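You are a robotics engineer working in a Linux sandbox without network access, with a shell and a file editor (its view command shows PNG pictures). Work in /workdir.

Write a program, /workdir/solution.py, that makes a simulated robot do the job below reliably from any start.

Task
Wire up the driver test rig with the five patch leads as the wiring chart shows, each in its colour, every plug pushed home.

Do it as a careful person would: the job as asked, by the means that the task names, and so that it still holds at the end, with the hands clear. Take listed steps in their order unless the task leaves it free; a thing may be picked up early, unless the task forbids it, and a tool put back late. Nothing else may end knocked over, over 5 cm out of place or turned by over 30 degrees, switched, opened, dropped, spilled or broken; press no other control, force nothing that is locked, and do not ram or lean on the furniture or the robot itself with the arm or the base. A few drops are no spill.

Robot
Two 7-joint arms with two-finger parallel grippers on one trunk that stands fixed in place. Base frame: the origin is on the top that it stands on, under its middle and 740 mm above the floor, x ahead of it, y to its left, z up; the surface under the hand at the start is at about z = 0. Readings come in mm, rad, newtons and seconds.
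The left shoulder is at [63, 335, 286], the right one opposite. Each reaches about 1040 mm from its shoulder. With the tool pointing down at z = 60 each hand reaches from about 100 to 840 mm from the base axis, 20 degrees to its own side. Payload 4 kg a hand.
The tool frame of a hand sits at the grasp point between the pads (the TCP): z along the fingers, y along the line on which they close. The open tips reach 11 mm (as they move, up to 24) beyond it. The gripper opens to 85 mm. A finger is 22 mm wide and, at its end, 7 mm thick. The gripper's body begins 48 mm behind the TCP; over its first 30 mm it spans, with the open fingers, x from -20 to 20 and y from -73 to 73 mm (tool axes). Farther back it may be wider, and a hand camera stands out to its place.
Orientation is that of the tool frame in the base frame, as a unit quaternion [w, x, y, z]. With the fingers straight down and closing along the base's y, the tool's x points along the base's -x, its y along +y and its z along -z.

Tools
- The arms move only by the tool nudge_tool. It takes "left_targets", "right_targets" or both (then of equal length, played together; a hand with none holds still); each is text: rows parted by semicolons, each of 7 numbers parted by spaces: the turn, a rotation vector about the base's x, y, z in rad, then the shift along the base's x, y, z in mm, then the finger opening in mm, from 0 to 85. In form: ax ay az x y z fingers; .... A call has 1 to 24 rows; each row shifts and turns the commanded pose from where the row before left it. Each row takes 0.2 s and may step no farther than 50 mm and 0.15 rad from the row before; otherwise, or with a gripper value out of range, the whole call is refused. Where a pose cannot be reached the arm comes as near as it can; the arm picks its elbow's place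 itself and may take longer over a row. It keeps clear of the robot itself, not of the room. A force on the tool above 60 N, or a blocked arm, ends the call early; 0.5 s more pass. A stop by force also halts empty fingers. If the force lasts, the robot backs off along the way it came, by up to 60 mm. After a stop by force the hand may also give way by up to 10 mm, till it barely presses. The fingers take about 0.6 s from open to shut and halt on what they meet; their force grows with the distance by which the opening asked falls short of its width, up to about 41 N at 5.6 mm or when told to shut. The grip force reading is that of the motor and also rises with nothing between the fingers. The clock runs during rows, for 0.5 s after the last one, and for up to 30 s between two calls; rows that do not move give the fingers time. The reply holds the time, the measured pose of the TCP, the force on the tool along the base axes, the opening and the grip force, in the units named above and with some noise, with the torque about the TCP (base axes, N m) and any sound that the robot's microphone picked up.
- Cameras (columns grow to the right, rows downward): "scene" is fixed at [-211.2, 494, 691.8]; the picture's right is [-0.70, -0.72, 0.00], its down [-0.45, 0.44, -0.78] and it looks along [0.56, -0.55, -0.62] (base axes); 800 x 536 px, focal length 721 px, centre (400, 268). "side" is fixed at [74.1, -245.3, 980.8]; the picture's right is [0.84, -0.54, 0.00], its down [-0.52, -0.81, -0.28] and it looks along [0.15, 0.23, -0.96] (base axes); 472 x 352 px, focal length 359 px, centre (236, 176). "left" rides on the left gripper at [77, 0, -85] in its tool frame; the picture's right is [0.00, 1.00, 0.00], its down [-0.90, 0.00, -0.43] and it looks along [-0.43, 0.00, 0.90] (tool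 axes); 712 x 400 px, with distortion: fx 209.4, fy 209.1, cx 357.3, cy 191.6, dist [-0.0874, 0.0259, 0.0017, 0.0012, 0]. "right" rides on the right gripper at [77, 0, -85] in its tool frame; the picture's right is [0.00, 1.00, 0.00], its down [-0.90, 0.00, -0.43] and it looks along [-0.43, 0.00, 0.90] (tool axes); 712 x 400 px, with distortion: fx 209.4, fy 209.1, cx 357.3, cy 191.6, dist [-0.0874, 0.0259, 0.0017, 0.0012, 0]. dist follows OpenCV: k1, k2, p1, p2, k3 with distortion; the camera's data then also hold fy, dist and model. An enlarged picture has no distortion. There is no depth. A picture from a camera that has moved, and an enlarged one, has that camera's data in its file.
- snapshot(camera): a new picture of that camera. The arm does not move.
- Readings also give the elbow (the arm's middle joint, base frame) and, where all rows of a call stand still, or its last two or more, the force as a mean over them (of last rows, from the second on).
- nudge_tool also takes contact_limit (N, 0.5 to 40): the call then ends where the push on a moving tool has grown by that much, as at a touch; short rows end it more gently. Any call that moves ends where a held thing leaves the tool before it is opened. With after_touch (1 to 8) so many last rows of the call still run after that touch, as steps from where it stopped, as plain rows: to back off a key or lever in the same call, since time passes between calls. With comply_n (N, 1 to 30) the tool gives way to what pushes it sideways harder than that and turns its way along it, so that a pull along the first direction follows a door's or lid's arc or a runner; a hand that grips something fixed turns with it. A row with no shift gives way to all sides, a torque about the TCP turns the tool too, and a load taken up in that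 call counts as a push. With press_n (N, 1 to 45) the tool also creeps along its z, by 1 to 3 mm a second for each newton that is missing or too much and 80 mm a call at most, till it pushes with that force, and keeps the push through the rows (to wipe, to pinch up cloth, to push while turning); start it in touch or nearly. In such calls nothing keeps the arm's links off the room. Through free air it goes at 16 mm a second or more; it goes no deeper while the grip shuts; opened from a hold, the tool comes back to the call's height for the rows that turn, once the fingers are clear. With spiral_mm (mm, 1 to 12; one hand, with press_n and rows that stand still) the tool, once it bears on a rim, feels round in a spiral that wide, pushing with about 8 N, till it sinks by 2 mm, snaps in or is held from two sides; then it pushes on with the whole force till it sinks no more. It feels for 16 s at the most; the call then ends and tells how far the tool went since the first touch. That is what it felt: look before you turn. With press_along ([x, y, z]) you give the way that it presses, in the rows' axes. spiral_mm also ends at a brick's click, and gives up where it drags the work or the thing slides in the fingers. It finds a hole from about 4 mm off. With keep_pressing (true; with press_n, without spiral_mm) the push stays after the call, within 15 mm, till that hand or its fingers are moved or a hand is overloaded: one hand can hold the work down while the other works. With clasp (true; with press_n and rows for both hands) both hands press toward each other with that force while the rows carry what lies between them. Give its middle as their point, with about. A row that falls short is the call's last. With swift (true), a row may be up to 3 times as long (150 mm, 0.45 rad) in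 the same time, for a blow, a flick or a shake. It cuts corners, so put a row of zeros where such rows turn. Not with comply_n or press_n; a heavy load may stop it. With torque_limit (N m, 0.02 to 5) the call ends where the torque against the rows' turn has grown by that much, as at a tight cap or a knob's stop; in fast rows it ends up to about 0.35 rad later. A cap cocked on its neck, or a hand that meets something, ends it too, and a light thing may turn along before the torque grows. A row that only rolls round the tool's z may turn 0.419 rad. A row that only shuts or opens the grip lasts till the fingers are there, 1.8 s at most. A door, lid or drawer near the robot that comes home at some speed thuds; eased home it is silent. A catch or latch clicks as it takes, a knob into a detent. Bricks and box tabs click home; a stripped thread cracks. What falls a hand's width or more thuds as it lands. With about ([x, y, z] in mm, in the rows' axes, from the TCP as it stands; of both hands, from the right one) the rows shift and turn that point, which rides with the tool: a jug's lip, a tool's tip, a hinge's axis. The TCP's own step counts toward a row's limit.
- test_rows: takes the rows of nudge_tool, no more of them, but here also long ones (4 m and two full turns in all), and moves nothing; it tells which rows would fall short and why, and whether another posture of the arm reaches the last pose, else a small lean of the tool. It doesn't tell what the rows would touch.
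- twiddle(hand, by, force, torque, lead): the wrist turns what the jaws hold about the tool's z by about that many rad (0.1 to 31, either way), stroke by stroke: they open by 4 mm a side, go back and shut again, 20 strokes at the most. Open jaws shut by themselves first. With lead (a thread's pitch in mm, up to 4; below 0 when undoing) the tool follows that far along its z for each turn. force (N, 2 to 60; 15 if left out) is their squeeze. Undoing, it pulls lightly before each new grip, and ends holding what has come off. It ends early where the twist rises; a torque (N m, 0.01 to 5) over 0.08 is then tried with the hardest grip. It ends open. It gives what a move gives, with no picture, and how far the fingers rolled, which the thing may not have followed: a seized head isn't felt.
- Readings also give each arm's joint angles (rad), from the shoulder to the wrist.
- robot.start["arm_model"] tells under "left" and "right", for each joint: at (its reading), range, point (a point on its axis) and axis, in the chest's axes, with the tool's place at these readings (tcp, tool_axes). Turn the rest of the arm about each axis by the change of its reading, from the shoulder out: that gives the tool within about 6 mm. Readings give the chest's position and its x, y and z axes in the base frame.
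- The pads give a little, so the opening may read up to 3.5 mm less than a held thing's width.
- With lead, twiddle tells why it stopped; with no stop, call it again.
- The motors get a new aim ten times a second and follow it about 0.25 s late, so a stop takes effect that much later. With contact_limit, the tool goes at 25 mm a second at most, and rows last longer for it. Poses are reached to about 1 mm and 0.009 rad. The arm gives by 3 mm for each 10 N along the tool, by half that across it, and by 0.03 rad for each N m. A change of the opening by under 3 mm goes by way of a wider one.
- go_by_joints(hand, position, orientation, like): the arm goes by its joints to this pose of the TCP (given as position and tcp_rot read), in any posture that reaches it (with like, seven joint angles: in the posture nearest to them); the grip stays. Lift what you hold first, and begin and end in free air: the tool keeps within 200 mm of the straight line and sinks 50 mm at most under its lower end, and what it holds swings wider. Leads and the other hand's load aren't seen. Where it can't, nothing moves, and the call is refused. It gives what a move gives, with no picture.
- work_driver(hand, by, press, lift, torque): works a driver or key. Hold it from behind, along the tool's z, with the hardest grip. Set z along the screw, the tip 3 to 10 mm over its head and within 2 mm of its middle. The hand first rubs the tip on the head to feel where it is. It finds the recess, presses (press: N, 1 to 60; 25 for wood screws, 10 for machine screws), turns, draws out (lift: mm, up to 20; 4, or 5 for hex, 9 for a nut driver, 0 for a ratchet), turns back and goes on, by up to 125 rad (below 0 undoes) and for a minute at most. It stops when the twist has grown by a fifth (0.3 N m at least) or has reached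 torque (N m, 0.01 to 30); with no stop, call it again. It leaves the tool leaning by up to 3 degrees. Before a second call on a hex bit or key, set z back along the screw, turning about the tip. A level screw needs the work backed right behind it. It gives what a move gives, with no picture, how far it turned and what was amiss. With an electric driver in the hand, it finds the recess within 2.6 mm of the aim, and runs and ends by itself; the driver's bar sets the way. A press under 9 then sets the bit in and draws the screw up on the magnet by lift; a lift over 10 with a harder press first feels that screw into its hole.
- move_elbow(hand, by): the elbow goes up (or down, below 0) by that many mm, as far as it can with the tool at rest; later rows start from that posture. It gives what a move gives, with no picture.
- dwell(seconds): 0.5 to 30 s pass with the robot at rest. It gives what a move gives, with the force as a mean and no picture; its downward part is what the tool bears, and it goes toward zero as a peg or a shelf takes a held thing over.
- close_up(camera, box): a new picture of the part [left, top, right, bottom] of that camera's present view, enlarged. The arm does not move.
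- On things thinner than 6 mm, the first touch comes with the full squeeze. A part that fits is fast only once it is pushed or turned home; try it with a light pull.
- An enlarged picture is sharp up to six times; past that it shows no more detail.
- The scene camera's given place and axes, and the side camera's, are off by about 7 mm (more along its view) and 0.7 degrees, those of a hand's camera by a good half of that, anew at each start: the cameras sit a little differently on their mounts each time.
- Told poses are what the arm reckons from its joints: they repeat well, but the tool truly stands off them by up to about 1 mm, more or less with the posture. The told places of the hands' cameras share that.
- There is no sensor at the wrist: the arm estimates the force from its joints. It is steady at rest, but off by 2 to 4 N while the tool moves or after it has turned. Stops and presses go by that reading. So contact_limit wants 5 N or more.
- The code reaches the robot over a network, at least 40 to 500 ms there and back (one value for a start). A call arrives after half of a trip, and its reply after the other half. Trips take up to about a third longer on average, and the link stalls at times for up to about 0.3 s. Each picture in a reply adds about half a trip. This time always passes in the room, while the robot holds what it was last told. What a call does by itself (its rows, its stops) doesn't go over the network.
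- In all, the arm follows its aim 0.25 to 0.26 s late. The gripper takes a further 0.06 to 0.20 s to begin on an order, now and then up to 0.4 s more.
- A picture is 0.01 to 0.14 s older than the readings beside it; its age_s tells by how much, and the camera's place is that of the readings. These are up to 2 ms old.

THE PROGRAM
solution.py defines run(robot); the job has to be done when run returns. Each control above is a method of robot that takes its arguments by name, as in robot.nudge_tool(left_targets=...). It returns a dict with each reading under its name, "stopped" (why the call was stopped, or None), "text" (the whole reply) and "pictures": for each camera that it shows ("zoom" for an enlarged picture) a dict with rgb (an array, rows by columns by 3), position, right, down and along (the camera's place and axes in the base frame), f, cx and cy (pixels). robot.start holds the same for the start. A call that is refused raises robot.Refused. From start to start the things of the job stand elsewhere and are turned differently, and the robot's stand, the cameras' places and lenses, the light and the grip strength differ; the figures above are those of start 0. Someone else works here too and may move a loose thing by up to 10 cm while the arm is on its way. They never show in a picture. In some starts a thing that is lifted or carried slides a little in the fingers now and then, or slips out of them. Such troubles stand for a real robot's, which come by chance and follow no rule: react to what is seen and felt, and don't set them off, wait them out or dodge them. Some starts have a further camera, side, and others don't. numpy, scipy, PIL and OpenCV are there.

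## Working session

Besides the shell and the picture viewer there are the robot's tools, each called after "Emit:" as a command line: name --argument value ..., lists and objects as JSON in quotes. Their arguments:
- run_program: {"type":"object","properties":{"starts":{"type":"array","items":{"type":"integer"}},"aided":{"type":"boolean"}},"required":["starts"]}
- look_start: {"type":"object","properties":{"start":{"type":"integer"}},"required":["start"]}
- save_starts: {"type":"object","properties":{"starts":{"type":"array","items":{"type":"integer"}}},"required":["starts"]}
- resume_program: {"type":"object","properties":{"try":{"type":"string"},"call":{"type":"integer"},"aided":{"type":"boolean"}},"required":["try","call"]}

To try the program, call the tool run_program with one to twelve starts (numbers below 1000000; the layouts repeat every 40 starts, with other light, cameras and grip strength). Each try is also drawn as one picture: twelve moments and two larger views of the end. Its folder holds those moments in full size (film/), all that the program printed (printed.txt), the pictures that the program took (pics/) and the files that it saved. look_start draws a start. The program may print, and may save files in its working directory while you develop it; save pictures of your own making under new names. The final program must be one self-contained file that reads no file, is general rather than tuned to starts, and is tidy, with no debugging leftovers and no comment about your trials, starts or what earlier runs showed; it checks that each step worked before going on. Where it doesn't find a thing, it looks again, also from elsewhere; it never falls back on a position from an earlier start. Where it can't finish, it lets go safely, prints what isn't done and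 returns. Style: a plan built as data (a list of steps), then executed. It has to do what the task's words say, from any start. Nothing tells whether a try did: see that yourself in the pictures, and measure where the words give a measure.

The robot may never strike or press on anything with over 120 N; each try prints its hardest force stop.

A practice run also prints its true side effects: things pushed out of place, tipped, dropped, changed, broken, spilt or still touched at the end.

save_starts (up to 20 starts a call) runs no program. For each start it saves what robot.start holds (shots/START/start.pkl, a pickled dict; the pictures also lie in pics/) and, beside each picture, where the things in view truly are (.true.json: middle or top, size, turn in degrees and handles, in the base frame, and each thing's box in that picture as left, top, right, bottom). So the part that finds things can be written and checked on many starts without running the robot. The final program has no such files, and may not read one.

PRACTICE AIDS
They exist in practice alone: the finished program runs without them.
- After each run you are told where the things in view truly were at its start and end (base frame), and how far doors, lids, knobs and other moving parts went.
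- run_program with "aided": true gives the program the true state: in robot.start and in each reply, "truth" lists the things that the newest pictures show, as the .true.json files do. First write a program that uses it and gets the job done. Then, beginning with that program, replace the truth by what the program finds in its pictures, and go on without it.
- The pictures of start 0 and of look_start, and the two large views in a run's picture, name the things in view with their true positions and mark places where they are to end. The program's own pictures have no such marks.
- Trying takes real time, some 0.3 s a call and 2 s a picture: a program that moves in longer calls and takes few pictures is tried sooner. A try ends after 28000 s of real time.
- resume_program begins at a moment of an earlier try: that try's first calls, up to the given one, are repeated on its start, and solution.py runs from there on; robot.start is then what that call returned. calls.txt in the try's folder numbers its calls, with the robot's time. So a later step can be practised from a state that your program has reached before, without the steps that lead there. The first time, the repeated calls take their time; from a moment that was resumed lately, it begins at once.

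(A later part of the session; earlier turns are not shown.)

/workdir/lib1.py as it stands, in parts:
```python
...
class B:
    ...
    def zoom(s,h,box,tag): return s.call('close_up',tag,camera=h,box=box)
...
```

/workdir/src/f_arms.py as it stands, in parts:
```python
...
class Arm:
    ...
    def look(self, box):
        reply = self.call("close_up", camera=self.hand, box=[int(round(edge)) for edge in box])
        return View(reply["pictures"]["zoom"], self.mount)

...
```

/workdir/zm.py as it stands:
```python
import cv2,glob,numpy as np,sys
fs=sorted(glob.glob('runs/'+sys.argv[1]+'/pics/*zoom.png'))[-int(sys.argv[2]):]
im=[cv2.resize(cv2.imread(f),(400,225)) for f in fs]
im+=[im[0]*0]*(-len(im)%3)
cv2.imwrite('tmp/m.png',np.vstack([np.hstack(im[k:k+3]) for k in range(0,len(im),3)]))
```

Emit:
run_program --starts '[103587,140693,701568,378483,854734,570589,946593,650585,486994,921557,434141,236651]' --aided false

```text
start 103587: the program ran to its end; ended at 748 s after 269 calls; force stops 0; side effects: none; picture: runs/027_start103587/film.png
truly, at the start (base frame, mm): red patch lead middle [270.0, 134.0, 2.0]; red banana plug middle [230.0, 242.0, 6.0], turned 9.0 degrees; red banana plug middle [272.0, 249.0, 6.0], turned 9.0 degrees; yellow patch lead middle [243.0, -34.0, 2.0]; yellow banana plug middle [174.0, 57.0, 6.0], turned 27.0 degrees; yellow banana plug middle [212.0, 76.0, 6.0], turned 27.0 degrees; black patch lead middle [208.0, -276.0, 2.0]; black banana plug middle [215.0, -162.0, 6.0], turned -14.0 degrees; black banana plug middle [256.0, -172.0, 6.0], turned -14.0 degrees; blue patch lead middle [346.0, 132.0, 2.0]; blue banana plug middle [355.0, 246.0, 6.0], turned -15.0 degrees; blue banana plug middle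 [396.0, 235.0, 6.0], turned -15.0 degrees; green patch lead middle [369.0, -143.0, 2.0]; green banana plug middle [360.0, -29.0, 6.0], turned -6.0 degrees; green banana plug middle [402.0, -34.0, 6.0], turned -6.0 degrees; wiring chart middle [649.0, -10.0, 133.0], turned -90.0 degrees
truly, at the end (base frame, mm): red patch lead middle [317.0, 211.0, 15.0]; red banana plug middle [422.0, 281.0, 36.0], turned -87.0 degrees; red banana plug middle [422.0, 151.0, 36.0], turned -89.0 degrees; yellow patch lead middle [326.0, 122.0, 17.0]; yellow banana plug middle [422.0, 229.0, 36.0], turned -88.0 degrees; yellow banana plug middle [422.0, 24.0, 36.0], turned -89.0 degrees; black patch lead middle [335.0, 55.0, 22.0]; black banana plug middle [422.0, -25.0, 36.0], turned -90.0 degrees; black banana plug middle [422.0, 99.0, 36.0], turned -88.0 degrees; blue patch lead middle [327.0, -142.0, 18.0]; blue banana plug middle [423.0, -203.0, 36.0], turned -90.0 degrees; blue banana plug middle [423.0, -79.0, 36.0], turned -89.0 degrees; green patch lead middle [323.0, -185.0, 23.0]; green banana plug middle [423.0, -255.0, 36.0], turned -90.0 degrees; green banana plug middle [423.0, -128.0, 36.0], turned 90.0 degrees; wiring chart middle [649.0, -10.0, 133.0], turned -90.0 degrees
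The red lead: the arm was stopped on its way.
All five leads are wired.

start 140693: the program ran to its end; ended at 854 s after 277 calls; force stops 0; side effects: none; picture: runs/027_start140693/film.png
truly, at the start (base frame, mm): red patch lead middle [311.0, 159.0, 2.0]; red banana plug middle [332.0, 272.0, 6.0], turned -21.0 degrees; red banana plug middle [371.0, 257.0, 6.0], turned -21.0 degrees; yellow patch lead middle [287.0, -127.0, 2.0]; yellow banana plug middle [219.0, -35.0, 6.0], turned 26.0 degrees; yellow banana plug middle [256.0, -17.0, 6.0], turned 26.0 degrees; black patch lead middle [256.0, -364.0, 2.0]; black banana plug middle [226.0, -254.0, 6.0], turned 5.0 degrees; black banana plug middle [268.0, -250.0, 6.0], turned 5.0 degrees; blue patch lead middle [399.0, -60.0, 2.0]; blue banana plug middle [358.0, 45.0, 6.0], turned 15.0 degrees; blue banana plug middle [399.0, 56.0, 6.0], turned 15.0 degrees; green patch lead middle [402.0, -378.0, 2.0]; green banana plug middle [341.0, -281.0, 6.0], turned 21.0 degrees; green banana plug middle [380.0, -266.0, 6.0], turned 21.0 degrees; wiring chart middle [649.0, -110.0, 133.0], turned -90.0 degrees
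truly, at the end (base frame, mm): red patch lead middle [328.0, 113.0, 17.0]; red banana plug middle [422.0, 51.0, 36.0], turned -89.0 degrees; red banana plug middle [422.0, 181.0, 36.0], turned -89.0 degrees; yellow patch lead middle [326.0, 20.0, 16.0]; yellow banana plug middle [422.0, 129.0, 36.0], turned -88.0 degrees; yellow banana plug middle [423.0, -76.0, 36.0], turned -90.0 degrees; black patch lead middle [339.0, -46.0, 22.0]; black banana plug middle [423.0, -125.0, 36.0], turned -90.0 degrees; black banana plug middle [422.0, -1.0, 36.0], turned -89.0 degrees; blue patch lead middle [319.0, -235.0, 24.0]; blue banana plug middle [423.0, -303.0, 36.0], turned -90.0 degrees; blue banana plug middle [422.0, -179.0, 36.0], turned 90.0 degrees; green patch lead middle [316.0, -295.0, 16.0]; green banana plug middle [423.0, -228.0, 36.0], turned -90.0 degrees; green banana plug middle [423.0, -355.0, 36.0], turned -90.0 degrees; wiring chart middle [649.0, -110.0, 133.0], turned -90.0 degrees
All five leads are wired.

start 701568: the program ran to its end; ended at 789 s after 283 calls; force stops 0; side effects: none; picture: runs/027_start701568/film.png
truly, at the start (base frame, mm): red patch lead middle [82.0, 107.0, 2.0]; red banana plug middle [99.0, 220.0, 6.0], turned -19.0 degrees; red banana plug middle [139.0, 206.0, 6.0], turned -19.0 degrees; yellow patch lead middle [220.0, -161.0, 2.0]; yellow banana plug middle [145.0, -75.0, 6.0], turned 30.0 degrees; yellow banana plug middle [182.0, -54.0, 6.0], turned 30.0 degrees; black patch lead middle [264.0, -377.0, 2.0]; black banana plug middle [183.0, -295.0, 6.0], turned 34.0 degrees; black banana plug middle [218.0, -272.0, 6.0], turned 34.0 degrees; blue patch lead middle [270.0, -47.0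, 2.0]; blue banana plug middle [258.0, 59.0, 6.0], turned -32.0 degrees; blue banana plug middle [294.0, 36.0, 6.0], turned -32.0 degrees; green patch lead middle [255.0, -228.0, 3.0]; green banana plug middle [237.0, -113.0, 6.0], turned -7.0 degrees; green banana plug middle [278.0, -118.0, 6.0], turned -7.0 degrees; wiring chart middle [599.0, -60.0, 133.0], turned -90.0 degrees
truly, at the end (base frame, mm): red patch lead middle [321.0, 173.0, 17.0]; red banana plug middle [372.0, 231.0, 36.0], turned -91.0 degrees; red banana plug middle [372.0, 101.0, 36.0], turned 91.0 degrees; yellow patch lead middle [292.0, 75.0, 19.0]; yellow banana plug middle [372.0, -26.0, 36.0], turned -90.0 degrees; yellow banana plug middle [372.0, 179.0, 36.0], turned -89.0 degrees; black patch lead middle [269.0, -23.0, 14.0]; black banana plug middle [373.0, -75.0, 36.0], turned -90.0 degrees; black banana plug middle [372.0, 49.0, 36.0], turned -98.0 degrees; blue patch lead middle [280.0, -174.0, 17.0]; blue banana plug middle [373.0, -253.0, 36.0], turned -90.0 degrees; blue banana plug middle [373.0, -129.0, 36.0], turned 90.0 degrees; green patch lead middle [265.0, -244.0, 18.0]; green banana plug middle [373.0, -178.0, 36.0], turned -88.0 degrees; green banana plug middle [373.0, -305.0, 36.0], turned -90.0 degrees; wiring chart middle [599.0, -60.0, 133.0], turned -90.0 degrees
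All five leads are wired.

start 378483: the program ran to its end; ended at 872 s after 287 calls; force stops 0; side effects: none; picture: runs/027_start378483/film.png
truly, at the start (base frame, mm): red patch lead middle [284.0, 242.0, 2.0]; red banana plug middle [199.0, 319.0, 6.0], turned 37.0 degrees; red banana plug middle [233.0, 344.0, 6.0], turned 37.0 degrees; yellow patch lead middle [132.0, -152.0, 2.0]; yellow banana plug middle [140.0, -37.0, 6.0], turned -14.0 degrees; yellow banana plug middle [180.0, -48.0, 6.0], turned -14.0 degrees; black patch lead middle [280.0, -319.0, 2.0]; black banana plug middle [213.0, -226.0, 6.0], turned 25.0 degrees; black banana plug middle [251.0, -208.0, 6.0], turned 25.0 degrees; blue patch lead middle [328.0, 119.0, 2.0]; blue banana plug middle [355.0, 230.0, 6.0], turned -22.0 degrees; blue banana plug middle [382.0, 219.0, 6.0], turned -19.0 degrees; green patch lead middle [383.0, -114.0, 2.0]; green banana plug middle [324.0, -16.0, 6.0], turned 21.0 degrees; green banana plug middle [363.0, -1.0, 6.0], turned 21.0 degrees; wiring chart middle [649.0, -10.0, 133.0], turned -90.0 degrees
truly, at the end (base frame, mm): red patch lead middle [318.0, 206.0, 15.0]; red banana plug middle [422.0, 281.0, 36.0], turned -90.0 degrees; red banana plug middle [422.0, 151.0, 36.0], turned -90.0 degrees; yellow patch lead middle [326.0, 124.0, 17.0]; yellow banana plug middle [422.0, 229.0, 36.0], turned -87.0 degrees; yellow banana plug middle [422.0, 24.0, 36.0], turned -90.0 degrees; black patch lead middle [328.0, 34.0, 16.0]; black banana plug middle [422.0, -25.0, 36.0], turned -90.0 degrees; black banana plug middle [422.0, 99.0, 36.0], turned -89.0 degrees; blue patch lead middle [327.0, -143.0, 18.0];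 blue banana plug middle [423.0, -203.0, 36.0], turned -90.0 degrees; blue banana plug middle [422.0, -79.0, 36.0], turned -88.0 degrees; green patch lead middle [328.0, -193.0, 17.0]; green banana plug middle [423.0, -255.0, 36.0], turned -90.0 degrees; green banana plug middle [423.0, -128.0, 36.0], turned -89.0 degrees; wiring chart middle [649.0, -10.0, 133.0], turned -90.0 degrees
The red lead: the arm was stopped on its way.
All five leads are wired.

start 854734: the program ran to its end; ended at 868 s after 288 calls; force stops 0; side effects: none; picture: runs/027_start854734/film.png
truly, at the start (base frame, mm): red patch lead middle [218.0, 266.0, 2.0]; red banana plug middle [170.0, 370.0, 6.0], turned 14.0 degrees; red banana plug middle [211.0, 381.0, 6.0], turned 14.0 degrees; yellow patch lead middle [182.0, 96.0, 2.0]; yellow banana plug middle [124.0, 195.0, 6.0], turned 20.0 degrees; yellow banana plug middle [164.0, 209.0, 6.0], turned 20.0 degrees; black patch lead middle [298.0, -184.0, 2.0]; black banana plug middle [282.0, -70.0, 6.0], turned -3.0 degrees; black banana plug middle [324.0, -72.0, 6.0], turned -3.0 degrees; blue patch lead middle [298.0, 186.0, 2.0]; blue banana plug middle [261.0, 294.0, 6.0], turned 8.0 degrees; blue banana plug middle [303.0, 300.0, 6.0], turned 8.0 degrees; green patch lead middle [246.0, -88.0, 2.0]; green banana plug middle [234.0, 26.0, 6.0], turned -5.0 degrees; green banana plug middle [276.0, 23.0, 6.0], turned -4.0 degrees; wiring chart middle [599.0, 90.0, 133.0], turned -90.0 degrees
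truly, at the end (base frame, mm): red patch lead middle [280.0, 316.0, 20.0]; red banana plug middle [372.0, 381.0, 36.0], turned -92.0 degrees; red banana plug middle [372.0, 251.0, 36.0], turned -90.0 degrees; yellow patch lead middle [318.0, 237.0, 26.0]; yellow banana plug middle [372.0, 124.0, 36.0], turned 90.0 degrees; yellow banana plug middle [372.0, 329.0, 36.0], turned 87.0 degrees; black patch lead middle [268.0, 125.0, 16.0]; black banana plug middle [372.0, 199.0, 36.0], turned -89.0 degrees; black banana plug middle [372.0, 75.0, 36.0], turned -89.0 degrees; blue patch lead middle [267.0, -48.0, 17.0]; blue banana plug middle [372.0, 21.0, 36.0], turned -89.0 degrees; blue banana plug middle [372.0, -103.0, 36.0], turned -90.0 degrees; green patch lead middle [266.0, -93.0, 16.0]; green banana plug middle [372.0, -28.0, 36.0], turned -89.0 degrees; green banana plug middle [372.0, -155.0, 36.0], turned -89.0 degrees; wiring chart middle [599.0, 90.0, 133.0], turned -90.0 degrees
All five leads are wired.

start 570589: the program ran to its end; ended at 772 s after 241 calls; force stops 0; side effects: none; picture: runs/027_start570589/film.png
truly, at the start (base frame, mm): red patch lead middle [158.0, 115.0, 2.0]; red banana plug middle [166.0, 229.0, 6.0], turned -14.0 degrees; red banana plug middle [206.0, 219.0, 6.0], turned -14.0 degrees; yellow patch lead middle [114.0, -131.0, 2.0]; yellow banana plug middle [167.0, -29.0, 6.0], turned -38.0 degrees; yellow banana plug middle [200.0, -55.0, 6.0], turned -38.0 degrees; black patch lead middle [224.0, -249.0, 2.0]; black banana plug middle [163.0, -152.0, 6.0], turned 21.0 degrees; black banana plug middle [202.0, -136.0, 6.0], turned 21.0 degrees; blue patch lead middle [375.0, 172.0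, 2.0]; blue banana plug middle [334.0, 279.0, 6.0], turned 11.0 degrees; blue banana plug middle [375.0, 287.0, 6.0], turned 11.0 degrees; green patch lead middle [335.0, -247.0, 2.0]; green banana plug middle [331.0, -132.0, 6.0], turned -9.0 degrees; green banana plug middle [373.0, -138.0, 6.0], turned -9.0 degrees; wiring chart middle [645.0, -13.0, 133.0], turned -91.0 degrees
truly, at the end (base frame, mm): red patch lead middle [317.0, 207.0, 18.0]; red banana plug middle [422.0, 281.0, 36.0], turned -92.0 degrees; red banana plug middle [422.0, 151.0, 36.0], turned -90.0 degrees; yellow patch lead middle [326.0, 125.0, 17.0]; yellow banana plug middle [422.0, 229.0, 36.0], turned -88.0 degrees; yellow banana plug middle [422.0, 24.0, 36.0], turned -89.0 degrees; black patch lead middle [386.0, 56.0, 13.0]; black banana plug middle [422.0, -25.0, 36.0], turned -89.0 degrees; black banana plug middle [422.0, 99.0, 36.0], turned -89.0 degrees; blue patch lead middle [321.0, -138.0, 25.0]; blue banana plug middle [423.0, -203.0, 36.0], turned -90.0 degrees; blue banana plug middle [423.0, -79.0, 36.0], turned 90.0 degrees; green patch lead middle [327.0, -194.0, 18.0]; green banana plug middle [423.0, -255.0, 36.0], turned -90.0 degrees; green banana plug middle [423.0, -128.0, 36.0], turned -90.0 degrees; wiring chart middle [645.0, -13.0, 133.0], turned -91.0 degrees
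All five leads are wired.

start 946593: the program ran to its end; ended at 795 s after 267 calls; force stops 0; side effects: none; picture: runs/027_start946593/film.png
truly, at the start (base frame, mm): red patch lead middle [200.0, 133.0, 2.0]; red banana plug middle [138.0, 230.0, 6.0], turned 22.0 degrees; red banana plug middle [177.0, 245.0, 6.0], turned 22.0 degrees; yellow patch lead middle [167.0, -73.0, 2.0]; yellow banana plug middle [181.0, 40.0, 6.0], turned -18.0 degrees; yellow banana plug middle [221.0, 28.0, 6.0], turned -18.0 degrees; black patch lead middle [271.0, -277.0, 2.0]; black banana plug middle [236.0, -167.0, 6.0], turned 7.0 degrees; black banana plug middle [278.0, -162.0, 6.0], turned 7.0 degrees; blue patch lead middle [398.0, 134.0, 2.0]; blue banana plug middle [344.0, 233.0, 6.0], turned 22.0 degrees; blue banana plug middle [383.0, 249.0, 6.0], turned 22.0 degrees; green patch lead middle [327.0, -164.0, 2.0]; green banana plug middle [290.0, -56.0, 6.0], turned 8.0 degrees; green banana plug middle [332.0, -50.0, 6.0], turned 8.0 degrees; wiring chart middle [650.0, -26.0, 133.0], turned -90.0 degrees
truly, at the end (base frame, mm): red patch lead middle [367.0, 218.0, 20.0]; red banana plug middle [422.0, 281.0, 36.0], turned -88.0 degrees; red banana plug middle [422.0, 151.0, 36.0], turned 91.0 degrees; yellow patch lead middle [327.0, 125.0, 15.0]; yellow banana plug middle [422.0, 229.0, 36.0], turned -88.0 degrees; yellow banana plug middle [422.0, 24.0, 36.0], turned -90.0 degrees; black patch lead middle [328.0, 34.0, 15.0]; black banana plug middle [422.0, -25.0, 36.0], turned -90.0 degrees; black banana plug middle [422.0, 99.0, 36.0], turned -89.0 degrees; blue patch lead middle [322.0, -138.0, 25.0]; blue banana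 plug middle [422.0, -203.0, 36.0], turned -90.0 degrees; blue banana plug middle [422.0, -79.0, 36.0], turned 90.0 degrees; green patch lead middle [325.0, -190.0, 20.0]; green banana plug middle [422.0, -255.0, 36.0], turned -90.0 degrees; green banana plug middle [422.0, -128.0, 36.0], turned 89.0 degrees; wiring chart middle [650.0, -26.0, 133.0], turned -90.0 degrees
All five leads are wired.

start 650585: the program ran to its end; ended at 765 s after 259 calls; force stops 0; side effects: none; picture: runs/027_start650585/film.png
truly, at the start (base frame, mm): red patch lead middle [185.0, 269.0, 2.0]; red banana plug middle [192.0, 383.0, 6.0], turned -14.0 degrees; red banana plug middle [232.0, 373.0, 6.0], turned -14.0 degrees; yellow patch lead middle [277.0, -54.0, 2.0]; yellow banana plug middle [245.0, 56.0, 6.0], turned 6.0 degrees; yellow banana plug middle [287.0, 60.0, 6.0], turned 6.0 degrees; black patch lead middle [296.0, -283.0, 2.0]; black banana plug middle [214.0, -203.0, 6.0], turned 35.0 degrees; black banana plug middle [248.0, -179.0, 6.0], turned 35.0 degrees; blue patch lead middle [396.0, 134.0, 2.0]; blue banana plug middle [355.0, 241.0, 6.0], turned 10.0 degrees; blue banana plug middle [396.0, 248.0, 6.0], turned 10.0 degrees; green patch lead middle [378.0, -207.0, 2.0]; green banana plug middle [346.0, -97.0, 6.0], turned 6.0 degrees; green banana plug middle [388.0, -93.0, 6.0], turned 6.0 degrees; wiring chart middle [643.0, -6.0, 133.0], turned -88.0 degrees
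truly, at the end (base frame, mm): red patch lead middle [317.0, 209.0, 16.0]; red banana plug middle [422.0, 281.0, 36.0], turned -88.0 degrees; red banana plug middle [422.0, 151.0, 36.0], turned -90.0 degrees; yellow patch lead middle [343.0, 126.0, 18.0]; yellow banana plug middle [422.0, 24.0, 36.0], turned -90.0 degrees; yellow banana plug middle [422.0, 229.0, 36.0], turned -88.0 degrees; black patch lead middle [319.0, 31.0, 21.0]; black banana plug middle [422.0, -25.0, 36.0], turned -90.0 degrees; black banana plug middle [422.0, 99.0, 36.0], turned 90.0 degrees; blue patch lead middle [327.0, -143.0, 18.0]; blue banana plug middle [423.0, -203.0, 36.0], turned -89.0 degrees; blue banana plug middle [422.0, -79.0, 36.0], turned -89.0 degrees; green patch lead middle [328.0, -191.0, 17.0]; green banana plug middle [423.0, -255.0, 36.0], turned -90.0 degrees; green banana plug middle [423.0, -128.0, 36.0], turned -90.0 degrees; wiring chart middle [643.0, -6.0, 133.0], turned -88.0 degrees
The black lead: the plug is not where it was seen.
All five leads are wired.

start 486994: the program ran to its end; ended at 1051 s after 301 calls; force stops 0; side effects: none; picture: runs/027_start486994/film.png
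truly, at the start (base frame, mm): red patch lead middle [162.0, 155.0, 2.0]; red banana plug middle [196.0, 265.0, 6.0], turned -28.0 degrees; red banana plug middle [233.0, 245.0, 6.0], turned -28.0 degrees; yellow patch lead middle [247.0, -51.0, 2.0]; yellow banana plug middle [185.0, 44.0, 6.0], turned 25.0 degrees; yellow banana plug middle [198.0, 49.0, 6.0], turned 37.0 degrees; black patch lead middle [278.0, -257.0, 2.0]; black banana plug middle [232.0, -152.0, 6.0], turned 13.0 degrees; black banana plug middle [272.0, -143.0, 6.0], turned 14.0 degrees; blue patch lead middle [300.0, 38.0, 2.0]; blue banana plug middle [336.0, 146.0, 6.0], turned -30.0 degrees; blue banana plug middle [373.0, 126.0, 6.0], turned -30.0 degrees; green patch lead middle [394.0, -232.0, 2.0]; green banana plug middle [335.0, -135.0, 6.0], turned 24.0 degrees; green banana plug middle [373.0, -118.0, 6.0], turned 24.0 degrees; wiring chart middle [649.0, -10.0, 133.0], turned -90.0 degrees
truly, at the end (base frame, mm): red patch lead middle [378.0, 206.0, 34.0]; red banana plug middle [422.0, 281.0, 36.0], turned -92.0 degrees; red banana plug middle [422.0, 151.0, 36.0], turned 90.0 degrees; yellow patch lead middle [344.0, 126.0, 23.0]; yellow banana plug middle [422.0, 229.0, 36.0], turned 91.0 degrees; yellow banana plug middle [422.0, 24.0, 36.0], turned 90.0 degrees; black patch lead middle [387.0, 58.0, 13.0]; black banana plug middle [423.0, -25.0, 36.0], turned -90.0 degrees; black banana plug middle [422.0, 99.0, 36.0], turned -90.0 degrees; blue patch lead middle [327.0, -144.0, 18.0]; blue banana plug middle [423.0, -203.0, 36.0], turned -90.0 degrees; blue banana plug middle [423.0, -79.0, 36.0], turned -90.0 degrees; green patch lead middle [341.0, -182.0, 15.0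]; green banana plug middle [423.0, -128.0, 36.0], turned -89.0 degrees; green banana plug middle [423.0, -255.0, 36.0], turned -90.0 degrees; wiring chart middle [649.0, -10.0, 133.0], turned -90.0 degrees
The green lead: the plug has slipped out of the fingers.
All five leads are wired.

start 921557: the program ran to its end; ended at 793 s after 257 calls; force stops 0; side effects: none; picture: runs/027_start921557/film.png
truly, at the start (base frame, mm): red patch lead middle [221.0, 145.0, 2.0]; red banana plug middle [143.0, 229.0, 6.0], turned 33.0 degrees; red banana plug middle [178.0, 251.0, 6.0], turned 33.0 degrees; yellow patch lead middle [132.0, -169.0, 2.0]; yellow banana plug middle [135.0, -55.0, 6.0], turned -12.0 degrees; yellow banana plug middle [176.0, -64.0, 6.0], turned -12.0 degrees; black patch lead middle [236.0, -417.0, 2.0]; black banana plug middle [269.0, -307.0, 6.0], turned -28.0 degrees; black banana plug middle [306.0, -327.0, 6.0], turned -28.0 degrees; blue patch lead middle [366.0, 7.0, 2.0]; blue banana plug middle [371.0, 121.0, 6.0], turned -13.0 degrees; blue banana plug middle [412.0, 112.0, 6.0], turned -13.0 degrees; green patch lead middle [390.0, -296.0, 2.0]; green banana plug middle [326.0, -201.0, 6.0], turned 24.0 degrees; green banana plug middle [364.0, -184.0, 6.0], turned 24.0 degrees; wiring chart middle [649.0, -60.0, 133.0], turned -90.0 degrees
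truly, at the end (base frame, mm): red patch lead middle [325.0, 155.0, 19.0]; red banana plug middle [422.0, 231.0, 36.0], turned -91.0 degrees; red banana plug middle [422.0, 101.0, 36.0], turned -90.0 degrees; yellow patch lead middle [326.0, 75.0, 16.0]; yellow banana plug middle [422.0, 179.0, 36.0], turned -89.0 degrees; yellow banana plug middle [422.0, -26.0, 36.0], turned -89.0 degrees; black patch lead middle [327.0, -16.0, 17.0]; black banana plug middle [422.0, -75.0, 36.0], turned -89.0 degrees; black banana plug middle [422.0, 49.0, 36.0], turned -89.0 degrees; blue patch lead middle [327.0, -191.0, 18.0]; blue banana plug middle [423.0, -253.0, 36.0], turned -90.0 degrees; blue banana plug middle [423.0, -129.0, 36.0], turned -89.0 degrees; green patch lead middle [324.0, -233.0, 23.0]; green banana plug middle [422.0, -305.0, 36.0], turned -90.0 degrees; green banana plug middle [423.0, -178.0, 36.0], turned 90.0 degrees; wiring chart middle [649.0, -60.0, 133.0], turned -90.0 degrees
All five leads are wired.

start 434141: the program ran to its end; ended at 1224 s after 440 calls; force stops 0; side effects: none; picture: runs/027_start434141/film.png
truly, at the start (base frame, mm): red patch lead middle [266.0, 230.0, 2.0]; red banana plug middle [226.0, 337.0, 6.0], turned 10.0 degrees; red banana plug middle [267.0, 345.0, 6.0], turned 10.0 degrees; yellow patch lead middle [258.0, -10.0, 2.0]; yellow banana plug middle [205.0, 90.0, 6.0], turned 22.0 degrees; yellow banana plug middle [244.0, 105.0, 6.0], turned 22.0 degrees; black patch lead middle [238.0, -379.0, 2.0]; black banana plug middle [270.0, -270.0, 6.0], turned -27.0 degrees; black banana plug middle [308.0, -289.0, 6.0], turned -27.0 degrees; blue patch lead middle [354.0, 122.0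, 2.0]; blue banana plug middle [314.0, 229.0, 6.0], turned 10.0 degrees; blue banana plug middle [355.0, 236.0, 6.0], turned 10.0 degrees; green patch lead middle [335.0, -149.0, 2.0]; green banana plug middle [308.0, -38.0, 6.0], turned 3.0 degrees; green banana plug middle [350.0, -36.0, 6.0], turned 3.0 degrees; wiring chart middle [649.0, -10.0, 133.0], turned -90.0 degrees
truly, at the end (base frame, mm): red patch lead middle [325.0, 193.0, 16.0]; red banana plug middle [422.0, 281.0, 36.0], turned -90.0 degrees; red banana plug middle [422.0, 151.0, 36.0], turned -90.0 degrees; yellow patch lead middle [363.0, 156.0, 22.0]; yellow banana plug middle [422.0, 24.0, 36.0], turned -90.0 degrees; yellow banana plug middle [422.0, 229.0, 36.0], turned -89.0 degrees; black patch lead middle [328.0, 34.0, 21.0]; black banana plug middle [423.0, -25.0, 36.0], turned -90.0 degrees; black banana plug middle [422.0, 99.0, 36.0], turned -91.0 degrees; blue patch lead middle [326.0, -142.0, 20.0]; blue banana plug middle [423.0, -203.0, 36.0], turned -91.0 degrees; blue banana plug middle [423.0, -79.0, 36.0], turned -91.0 degrees; green patch lead middle [317.0, -193.0, 14.0]; green banana plug middle [423.0, -128.0, 36.0], turned -89.0 degrees; green banana plug middle [423.0, -255.0, 36.0], turned -89.0 degrees; wiring chart middle [649.0, -10.0, 133.0], turned -90.0 degrees
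The red lead: the arm was stopped on its way.
The red lead: the arm was stopped on its way.
All five leads are wired.

start 236651: the program ran to its end; ended at 879 s after 282 calls; force stops 0; side effects: none; picture: runs/027_start236651/film.png
truly, at the start (base frame, mm): red patch lead middle [271.0, 68.0, 5.0]; red banana plug middle [195.0, 159.0, 6.0], turned 32.0 degrees; red banana plug middle [228.0, 167.0, 6.0], turned 35.0 degrees; yellow patch lead middle [323.0, -44.0, 2.0]; yellow banana plug middle [330.0, 61.0, 6.0], turned 2.0 degrees; yellow banana plug middle [372.0, 62.0, 6.0], turned 2.0 degrees; black patch lead middle [304.0, -407.0, 2.0]; black banana plug middle [229.0, -320.0, 6.0], turned 30.0 degrees; black banana plug middle [265.0, -299.0, 6.0], turned 30.0 degrees; blue patch lead middle [259.0, 78.0, 2.0]; blue banana plug middle [302.0, 184.0, 6.0], turned -33.0 degrees; blue banana plug middle [338.0, 161.0, 6.0], turned -32.0 degrees; green patch lead middle [397.0, -176.0, 2.0]; green banana plug middle [338.0, -82.0, 6.0], turned 30.0 degrees; green banana plug middle [374.0, -61.0, 6.0], turned 30.0 degrees; wiring chart middle [649.0, -60.0, 133.0], turned -90.0 degrees
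truly, at the end (base frame, mm): red patch lead middle [317.0, 170.0, 16.0]; red banana plug middle [422.0, 231.0, 36.0], turned -89.0 degrees; red banana plug middle [422.0, 101.0, 36.0], turned -90.0 degrees; yellow patch lead middle [358.0, 90.0, 15.0]; yellow banana plug middle [422.0, -26.0, 36.0], turned -89.0 degrees; yellow banana plug middle [422.0, 179.0, 36.0], turned -90.0 degrees; black patch lead middle [332.0, -11.0, 17.0]; black banana plug middle [422.0, -75.0, 36.0], turned -90.0 degrees; black banana plug middle [422.0, 49.0, 36.0], turned -88.0 degrees; blue patch lead middle [327.0, -181.0, 20.0]; blue banana plug middle [422.0, -129.0, 36.0], turned 90.0 degrees; blue banana plug middle [422.0, -253.0, 36.0], turned -90.0 degrees; green patch lead middle [327.0, -240.0, 16.0]; green banana plug middle [422.0, -305.0, 36.0], turned -90.0 degrees; green banana plug middle [422.0, -178.0, 36.0], turned -90.0 degrees; wiring chart middle [649.0, -60.0, 133.0], turned -90.0 degrees
All five leads are wired.
```

View /workdir/runs/027_start434141/film.png

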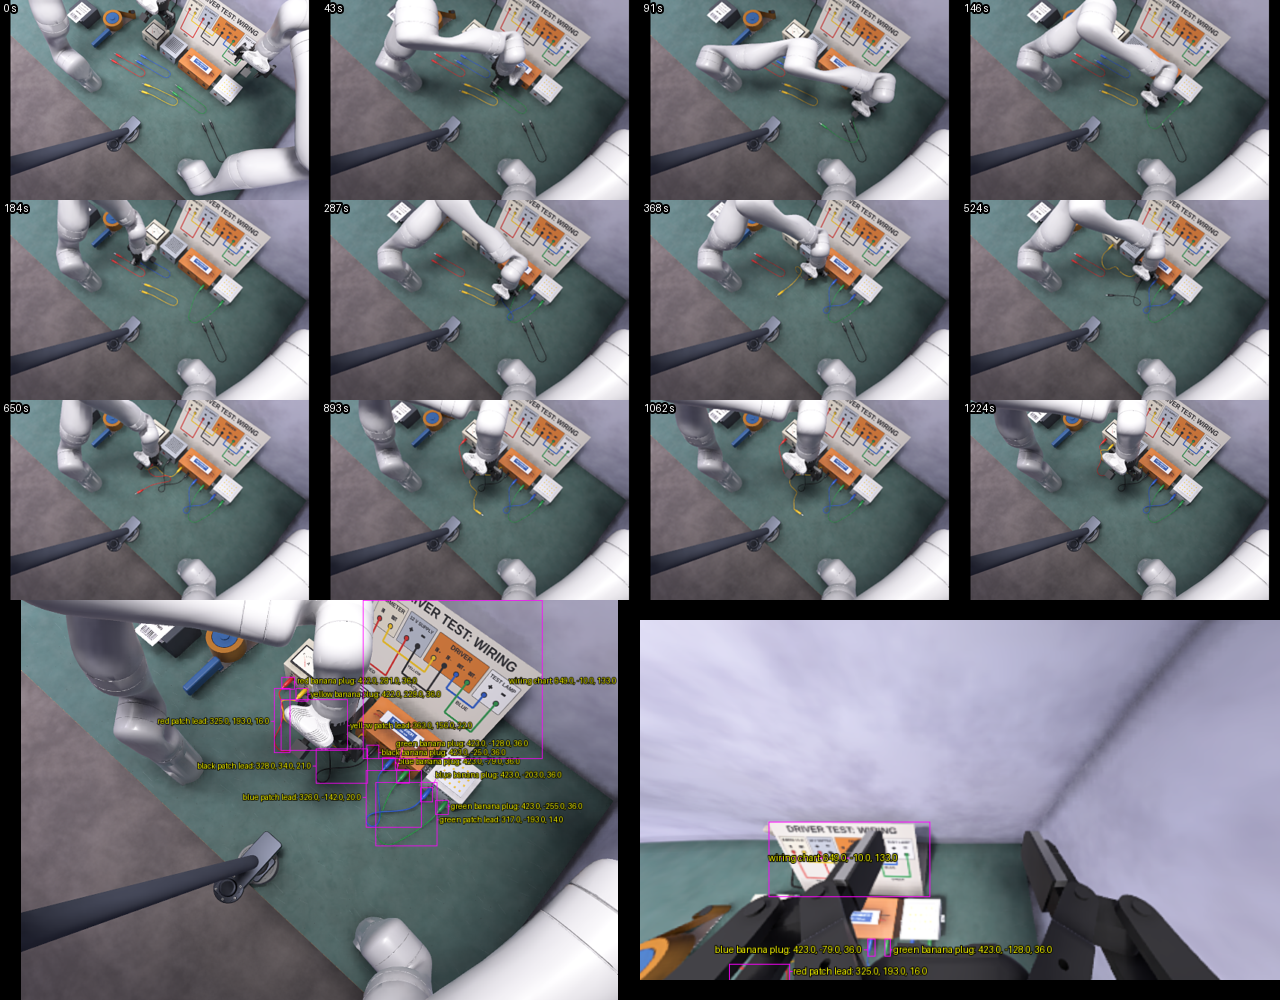

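```bash
cd /workdir && md5sum solution.py runs/027_start434141/solution.py && ls runs/027_start434141 runs/027_start434141/film && ls runs/027_start434141/pics | tail -6 && awk '{printf "%s:%s:%s ", $1,$2,substr($4,1,1)}' runs/027_start434141/calls.txt | tr ' ' '\n' | sed -n 190,330p | tr '\n' ' '
```

```text
69496a787be61a8b331df8ef34fa0d9d  solution.py
69496a787be61a8b331df8ef34fa0d9d  runs/027_start434141/solution.py
runs/027_start434141:
calls.txt
film
film.png
pics
printed.txt
solution.py

runs/027_start434141/film:
00_0s.png
01_43s.png
02_91s.png
03_146s.png
04_184s.png
05_287s.png
06_368s.png
07_524s.png
08_650s.png
09_893s.png
10_1062s.png
11_1224s.png
476_zoom.json
476_zoom.png
490_zoom.json
490_zoom.png
491_zoom.json
491_zoom.png
190:584.1:n 191:585.5:n 192:587.3:n 193:597.2:n 194:599.8:g 195:600.1:c 196:600.5:c 197:606.3:n 198:606.6:c 199:609.1:n 200:610.9:n 201:612.5:n 202:614.2:n 203:634.5:n 204:650.1:n 205:650.4:c 206:653.5:n 207:655.3:n 208:657.5:n 209:658.9:n 210:660.7:n 211:662.1:n 212:663.8:n 213:665.0:n 214:666.4:n 215:668.4:n 216:679.5:n 217:679.8:c 218:680.3:c 219:686.7:n 220:688.0:n 221:688.3:c 222:690.8:n 223:692.8:n 224:694.4:n 225:696.0:n 226:700.2:n 227:706.3:n 228:707.9:n 229:709.6:n 230:711.7:n 231:724.6:n 232:724.9:c 233:725.3:c 234:730.5:n 235:730.8:c 236:733.2:n 237:735.0:n 238:737.2:n 239:738.9:n 240:741.9:n 241:743.5:n 242:745.9:n 243:748.8:n 244:750.6:n 245:751.7:n 246:753.1:n 247:756.7:n 248:758.2:n 249:759.8:n 250:762.0:n 251:763.8:n 252:765.8:n 253:767.7:n 254:769.3:n 255:770.6:n 256:772.5:n 257:775.4:n 258:777.1:n 259:778.7:n 260:780.7:n 261:782.8:n 262:785.5:n 263:787.1:n 264:788.7:n 265:791.1:n 266:792.9:n 267:795.3:n 268:799.2:g 269:799.5:c 270:800.0:c 271:802.5:n 272:804.9:n 273:806.7:n 274:808.5:n 275:810.5:n 276:812.5:n 277:814.5:n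 278:815.9:n 279:817.3:n 280:819.1:n 281:820.2:n 282:821.7:n 283:823.7:n 284:834.9:n 285:835.2:c 286:835.7:c 287:841.1:n 288:841.4:c 289:843.9:n 290:845.6:n 291:847.3:n 292:848.9:n 293:853.1:n 294:859.8:n 295:860.1:c 296:863.1:n 297:865.0:n 298:867.4:n 299:868.8:n 300:870.6:n 301:872.0:n 302:873.6:n 303:874.8:n 304:876.2:n 305:878.2:n 306:893.4:n 307:893.7:c 308:894.1:c 309:897.1:n 310:899.5:n 311:901.3:n 312:903.1:n 313:905.4:n 314:907.0:n 315:909.0:n 316:910.4:n 317:912.4:n 318:913.6:n 319:915.0:n 320:917.0:n 321:932.1:n 322:934.6:g 323:934.9:c 324:935.3:c 325:937.9:n 326:940.3:n 327:942.1:n 328:943.9:n 329:945.8:n 330:947.4:n 
```

```bash
cd /workdir && cat > zc.py <<'EOF'
# montage of the zoom pictures taken at given calls (final builds)
import cv2,glob,numpy as np,sys
run='runs/'+sys.argv[1]
calls=[int(l.split()[0]) for l in open(run+'/calls.txt') if 'close_up' in l]
fs=sorted(glob.glob(run+'/pics/*zoom.png'));fs=dict(zip(calls,fs))
assert len(fs)==len(calls)
if len(sys.argv)==2: print(calls);sys.exit()
W=int(sys.argv[3]) if len(sys.argv)>3 else 3;w=1400//W;h=w*9//16
im=[]
for c in map(int,sys.argv[2].split(',')):
    a=cv2.imread(fs[c]);s=min(w/a.shape[1],h/a.shape[0]);a=cv2.resize(a,None,fx=s,fy=s,interpolation=cv2.INTER_AREA)
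    b=np.zeros((h,w,3),np.uint8);b[:a.shape[0],:a.shape[1]]=a[:h,:w];cv2.putText(b,str(c),(5,20),0,0.6,(255,255,255),2);im.append(b)
im+=[im[0]*0]*(-len(im)%W)
cv2.imwrite('tmp/m.png',np.vstack([np.hstack(im[k:k+W]) for k in range(0,len(im),W)]))
EOF
python3 zc.py 027_start434141 218,221,233,235,269,270,286,288,308
```

```text
(no output)
```

View /workdir/tmp/m.png

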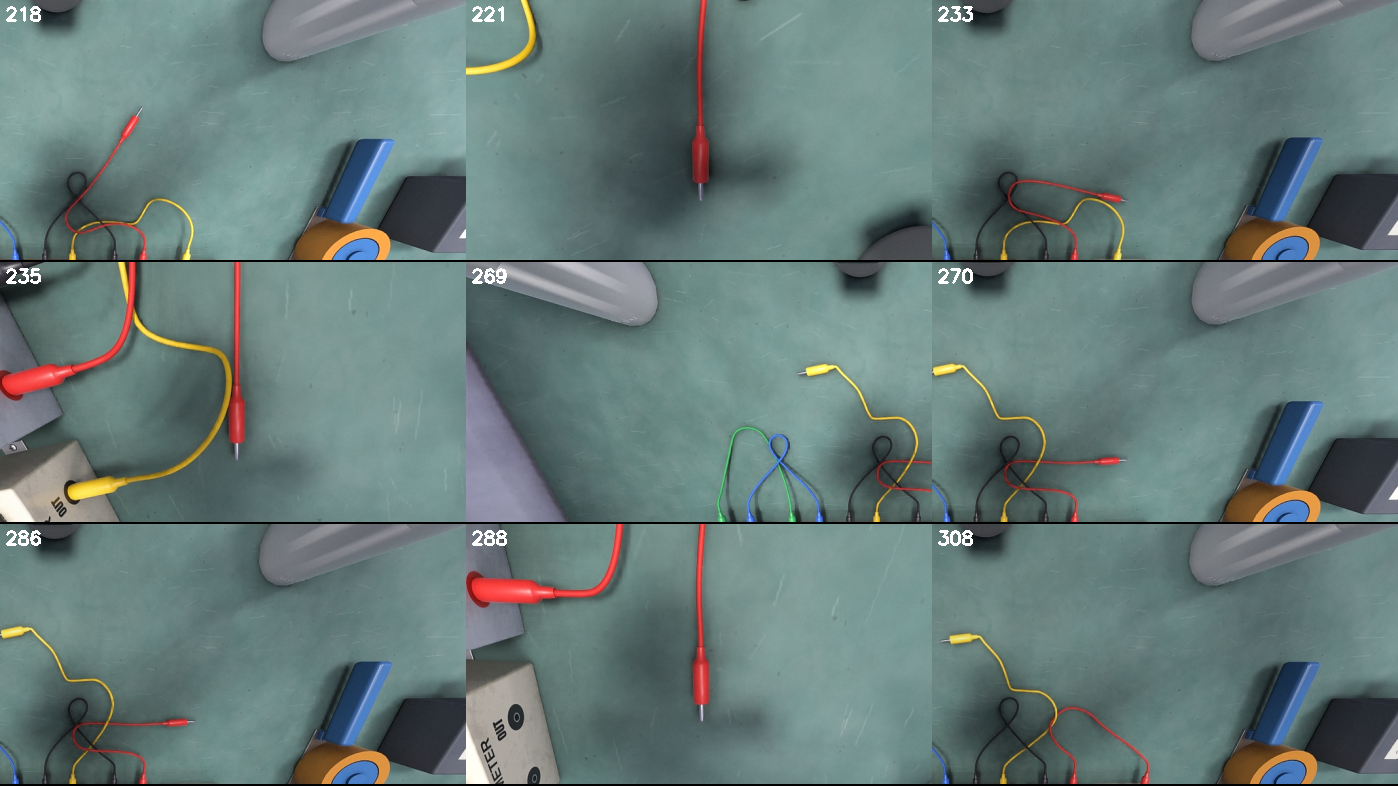

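```bash
cd /workdir && cat > solution.py <<'EOF'
import numpy as np
def run(robot):
    def show(t,r): print(t, r['time'], r['left_position'], r['left_tcp_rot'], r['left_force'], r['left_finger_gap'], r.get('stopped'), r.get('heard'))
    show('start',robot.start)
    robot.close_up(camera='left',box=[150,100,564,400])
    p=robot.start['left_position']
    for cam in ('scene','side'):
        try:
            s=robot.snapshot(camera=cam)['pictures'][cam]
        except Exception as e: print(e);continue
        d=np.array(p)-s['position'];z=d@s['along'];u=s['cx']+s['f']*(d@s['right'])/z;v=s['cy']+s['f']*(d@s['down'])/z;r=150*s['f']/z
        robot.close_up(camera=cam,box=[int(u-r),int(v-r*.75),int(u+r),int(v+r*.75)])
EOF
```

```text
(no output)
```

Emit:
resume_program --try "027_start434141" --call 249

```text
start 434141: the program ran to its end; ended at 762 s after 5 calls; force stops 0; side effects: rig yellow lead is still touched; picture: runs/028_start434141/film.png
truly, at the start (base frame, mm): red patch lead middle [266.0, 230.0, 2.0]; red banana plug middle [226.0, 337.0, 6.0], turned 10.0 degrees; red banana plug middle [267.0, 345.0, 6.0], turned 10.0 degrees; yellow patch lead middle [258.0, -10.0, 2.0]; yellow banana plug middle [205.0, 90.0, 6.0], turned 22.0 degrees; yellow banana plug middle [244.0, 105.0, 6.0], turned 22.0 degrees; black patch lead middle [238.0, -379.0, 2.0]; black banana plug middle [270.0, -270.0, 6.0], turned -27.0 degrees; black banana plug middle [308.0, -289.0, 6.0], turned -27.0 degrees; blue patch lead middle [354.0, 122.0, 2.0]; blue banana plug middle [314.0, 229.0, 6.0], turned 10.0 degrees; blue banana plug middle [355.0, 236.0, 6.0], turned 10.0 degrees; green patch lead middle [335.0, -149.0, 2.0]; green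 banana plug middle [308.0, -38.0, 6.0], turned 3.0 degrees; green banana plug middle [350.0, -36.0, 6.0], turned 3.0 degrees; wiring chart middle [649.0, -10.0, 133.0], turned -90.0 degrees
truly, at the end (base frame, mm): red patch lead middle [322.0, 102.0, 24.0]; red banana plug middle [308.0, 222.0, 6.0], turned -12.0 degrees; red banana plug middle [422.0, 151.0, 36.0], turned -90.0 degrees; yellow patch lead middle [362.0, 143.0, 72.0]; yellow banana plug middle [422.0, 24.0, 36.0], turned -90.0 degrees; yellow banana plug middle [421.0, 228.0, 39.0], turned 89.0 degrees; black patch lead middle [326.0, 35.0, 23.0]; black banana plug middle [422.0, -25.0, 36.0], turned -90.0 degrees; black banana plug middle [422.0, 99.0, 36.0], turned -90.0 degrees; blue patch lead middle [326.0, -143.0, 20.0]; blue banana plug middle [423.0, -203.0, 36.0], turned -90.0 degrees; blue banana plug middle [423.0, -79.0, 36.0], turned -89.0 degrees; green patch lead middle [317.0, -193.0, 15.0]; green banana plug middle [423.0, -128.0, 36.0], turned -90.0 degrees; green banana plug middle [422.0, -255.0, 36.0], turned -89.0 degrees; blue tape gun middle [363.0, 495.0, 29.0], turned 0.0 degrees
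start 759.8 [318.3, 203.7, 107.1] [-0.005, -0.627, 0.779, 0.02] [1.9, 1.3, -7.3] 84.4 None None
```

```bash
cd /workdir && cp old/final_026.py solution.py && r=$(ls runs | tail -1) && python3 - <<EOF
import cv2,glob,numpy as np
fs=sorted(glob.glob('runs/$r/pics/*zoom.png'))[-3:];print(fs)
im=[cv2.imread(f) for f in fs];im=[cv2.resize(a,None,fx=400/a.shape[0],fy=400/a.shape[0]) for a in im]
cv2.imwrite('tmp/m.png',np.hstack([a[:400] for a in im]))
EOF
```

```text
['runs/028_start434141/pics/293_zoom.png', 'runs/028_start434141/pics/295_zoom.png', 'runs/028_start434141/pics/297_zoom.png']
```

View /workdir/tmp/m.png

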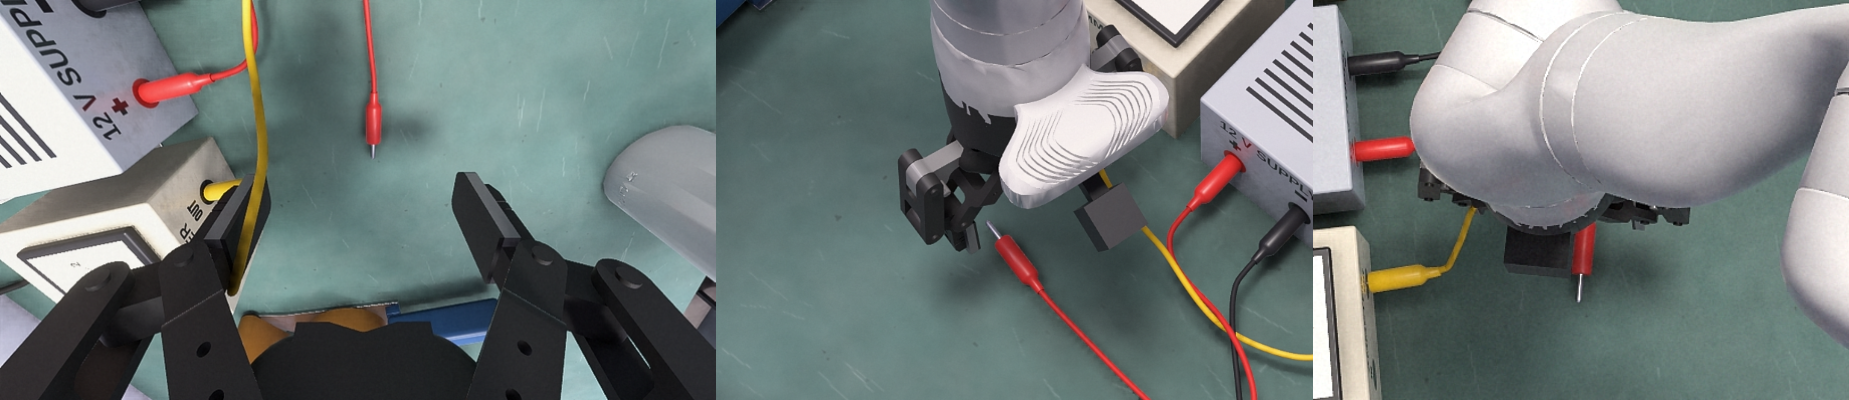

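```bash
cd /workdir && cat > solution.py <<'EOF'
import numpy as np
def run(robot):
    S={'r':robot.start}
    def go(t,turn,shift,g,n,lim=None):
        rows=[' '.join(f'{v:.4f}' for v in (*np.array(turn)/n,*np.array(shift)/n,g))]*n+[f'0 0 0 0 0 0 {g}']*3
        r=S['r']=robot.nudge_tool(left_targets='; '.join(rows),**({'contact_limit':lim} if lim else {}))
        print(t,r['left_position'],r['left_force'],r['left_finger_gap'],bool(r['stopped']),r.get('heard'));return r
    def test(g):
        r=go(' rise',(0,0,0),(0,0,200-S['r']['left_position'][2]),g,8,9)
        robot.close_up(camera='left',box=[150,100,564,400])
        return not r['stopped']
    def back(g): go(' back',(0,0,0),np.array([335,205,110])-S['r']['left_position'],g,4)
    go('slack',(0,0,0),(25,10,0),85,2)
    go('narrow',(0,0,0),(0,0,0),20,1)
    if test(20): return
    back(20)
    go('turn',(0,0,-1.2),(0,0,0),20,10,9)
    if test(20): return
    back(20)
    go('wide',(0,0,0),(0,0,0),85,1)
    if test(85): return
EOF
```

```text
(no output)
```

Emit:
resume_program --try "027_start434141" --call 249

```text
start 434141: the program ran to its end; ended at 785 s after 12 calls; force stops 0; side effects: none; picture: runs/029_start434141/film.png
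truly, at the start (base frame, mm): red patch lead middle [266.0, 230.0, 2.0]; red banana plug middle [226.0, 337.0, 6.0], turned 10.0 degrees; red banana plug middle [267.0, 345.0, 6.0], turned 10.0 degrees; yellow patch lead middle [258.0, -10.0, 2.0]; yellow banana plug middle [205.0, 90.0, 6.0], turned 22.0 degrees; yellow banana plug middle [244.0, 105.0, 6.0], turned 22.0 degrees; black patch lead middle [238.0, -379.0, 2.0]; black banana plug middle [270.0, -270.0, 6.0], turned -27.0 degrees; black banana plug middle [308.0, -289.0, 6.0], turned -27.0 degrees; blue patch lead middle [354.0, 122.0, 2.0]; blue banana plug middle [314.0, 229.0, 6.0], turned 10.0 degrees; blue banana plug middle [355.0, 236.0, 6.0], turned 10.0 degrees; green patch lead middle [335.0, -149.0, 2.0]; green banana plug middle [308.0, -38.0, 6.0], turned 3.0 degrees; green banana plug middle [350.0, -36.0, 6.0], turned 3.0 degrees; wiring chart middle [649.0, -10.0, 133.0], turned -90.0 degrees
truly, at the end (base frame, mm): red patch lead middle [327.0, 101.0, 16.0]; red banana plug middle [307.0, 220.0, 6.0], turned -4.0 degrees; red banana plug middle [422.0, 151.0, 36.0], turned -90.0 degrees; yellow patch lead middle [351.0, 142.0, 34.0]; yellow banana plug middle [422.0, 24.0, 36.0], turned -91.0 degrees; yellow banana plug middle [419.0, 229.0, 36.0], turned 90.0 degrees; black patch lead middle [327.0, 34.0, 18.0]; black banana plug middle [422.0, -25.0, 36.0], turned -90.0 degrees; black banana plug middle [422.0, 99.0, 36.0], turned -90.0 degrees; blue patch lead middle [326.0, -143.0, 20.0]; blue banana plug middle [423.0, -203.0, 36.0], turned -90.0 degrees; blue banana plug middle [423.0, -79.0, 36.0], turned -89.0 degrees; green patch lead middle [317.0, -193.0, 15.0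]; green banana plug middle [423.0, -128.0, 36.0], turned -90.0 degrees; green banana plug middle [422.0, -255.0, 36.0], turned -89.0 degrees; blue tape gun middle [363.0, 495.0, 29.0], turned 0.0 degrees
slack [342.3, 213.5, 108.4] [-0.7, 0.5, -4.4] 84.4 False None
narrow [342.7, 213.2, 109.0] [0.4, 0.8, -1.1] 20.5 False None
 rise [342.7, 213.2, 117.4] [3.9, -0.2, -6.5] 20.5 True None
 back [335.5, 205.5, 110.7] [1.9, 1.0, -2.6] 20.5 False None
turn [335.5, 206.9, 109.8] [4.4, 0.3, -5.3] 20.1 False None
 rise [336.1, 207.0, 113.5] [3.7, 2.7, -8.2] 20.1 True None
 back [334.8, 204.8, 110.5] [3.6, 4.3, -6.1] 20.1 False None
wide [335.1, 211.6, 103.6] [6.3, 11.5, -19.6] 82.1 False None
 rise [333.3, 203.5, 209.3] [0.8, 1.0, -0.4] 85.1 False None
```

```bash
cd /workdir && cp old/final_026.py solution.py && python3 zm.py $(ls runs | tail -1) 3
```

```text
(no output)
```

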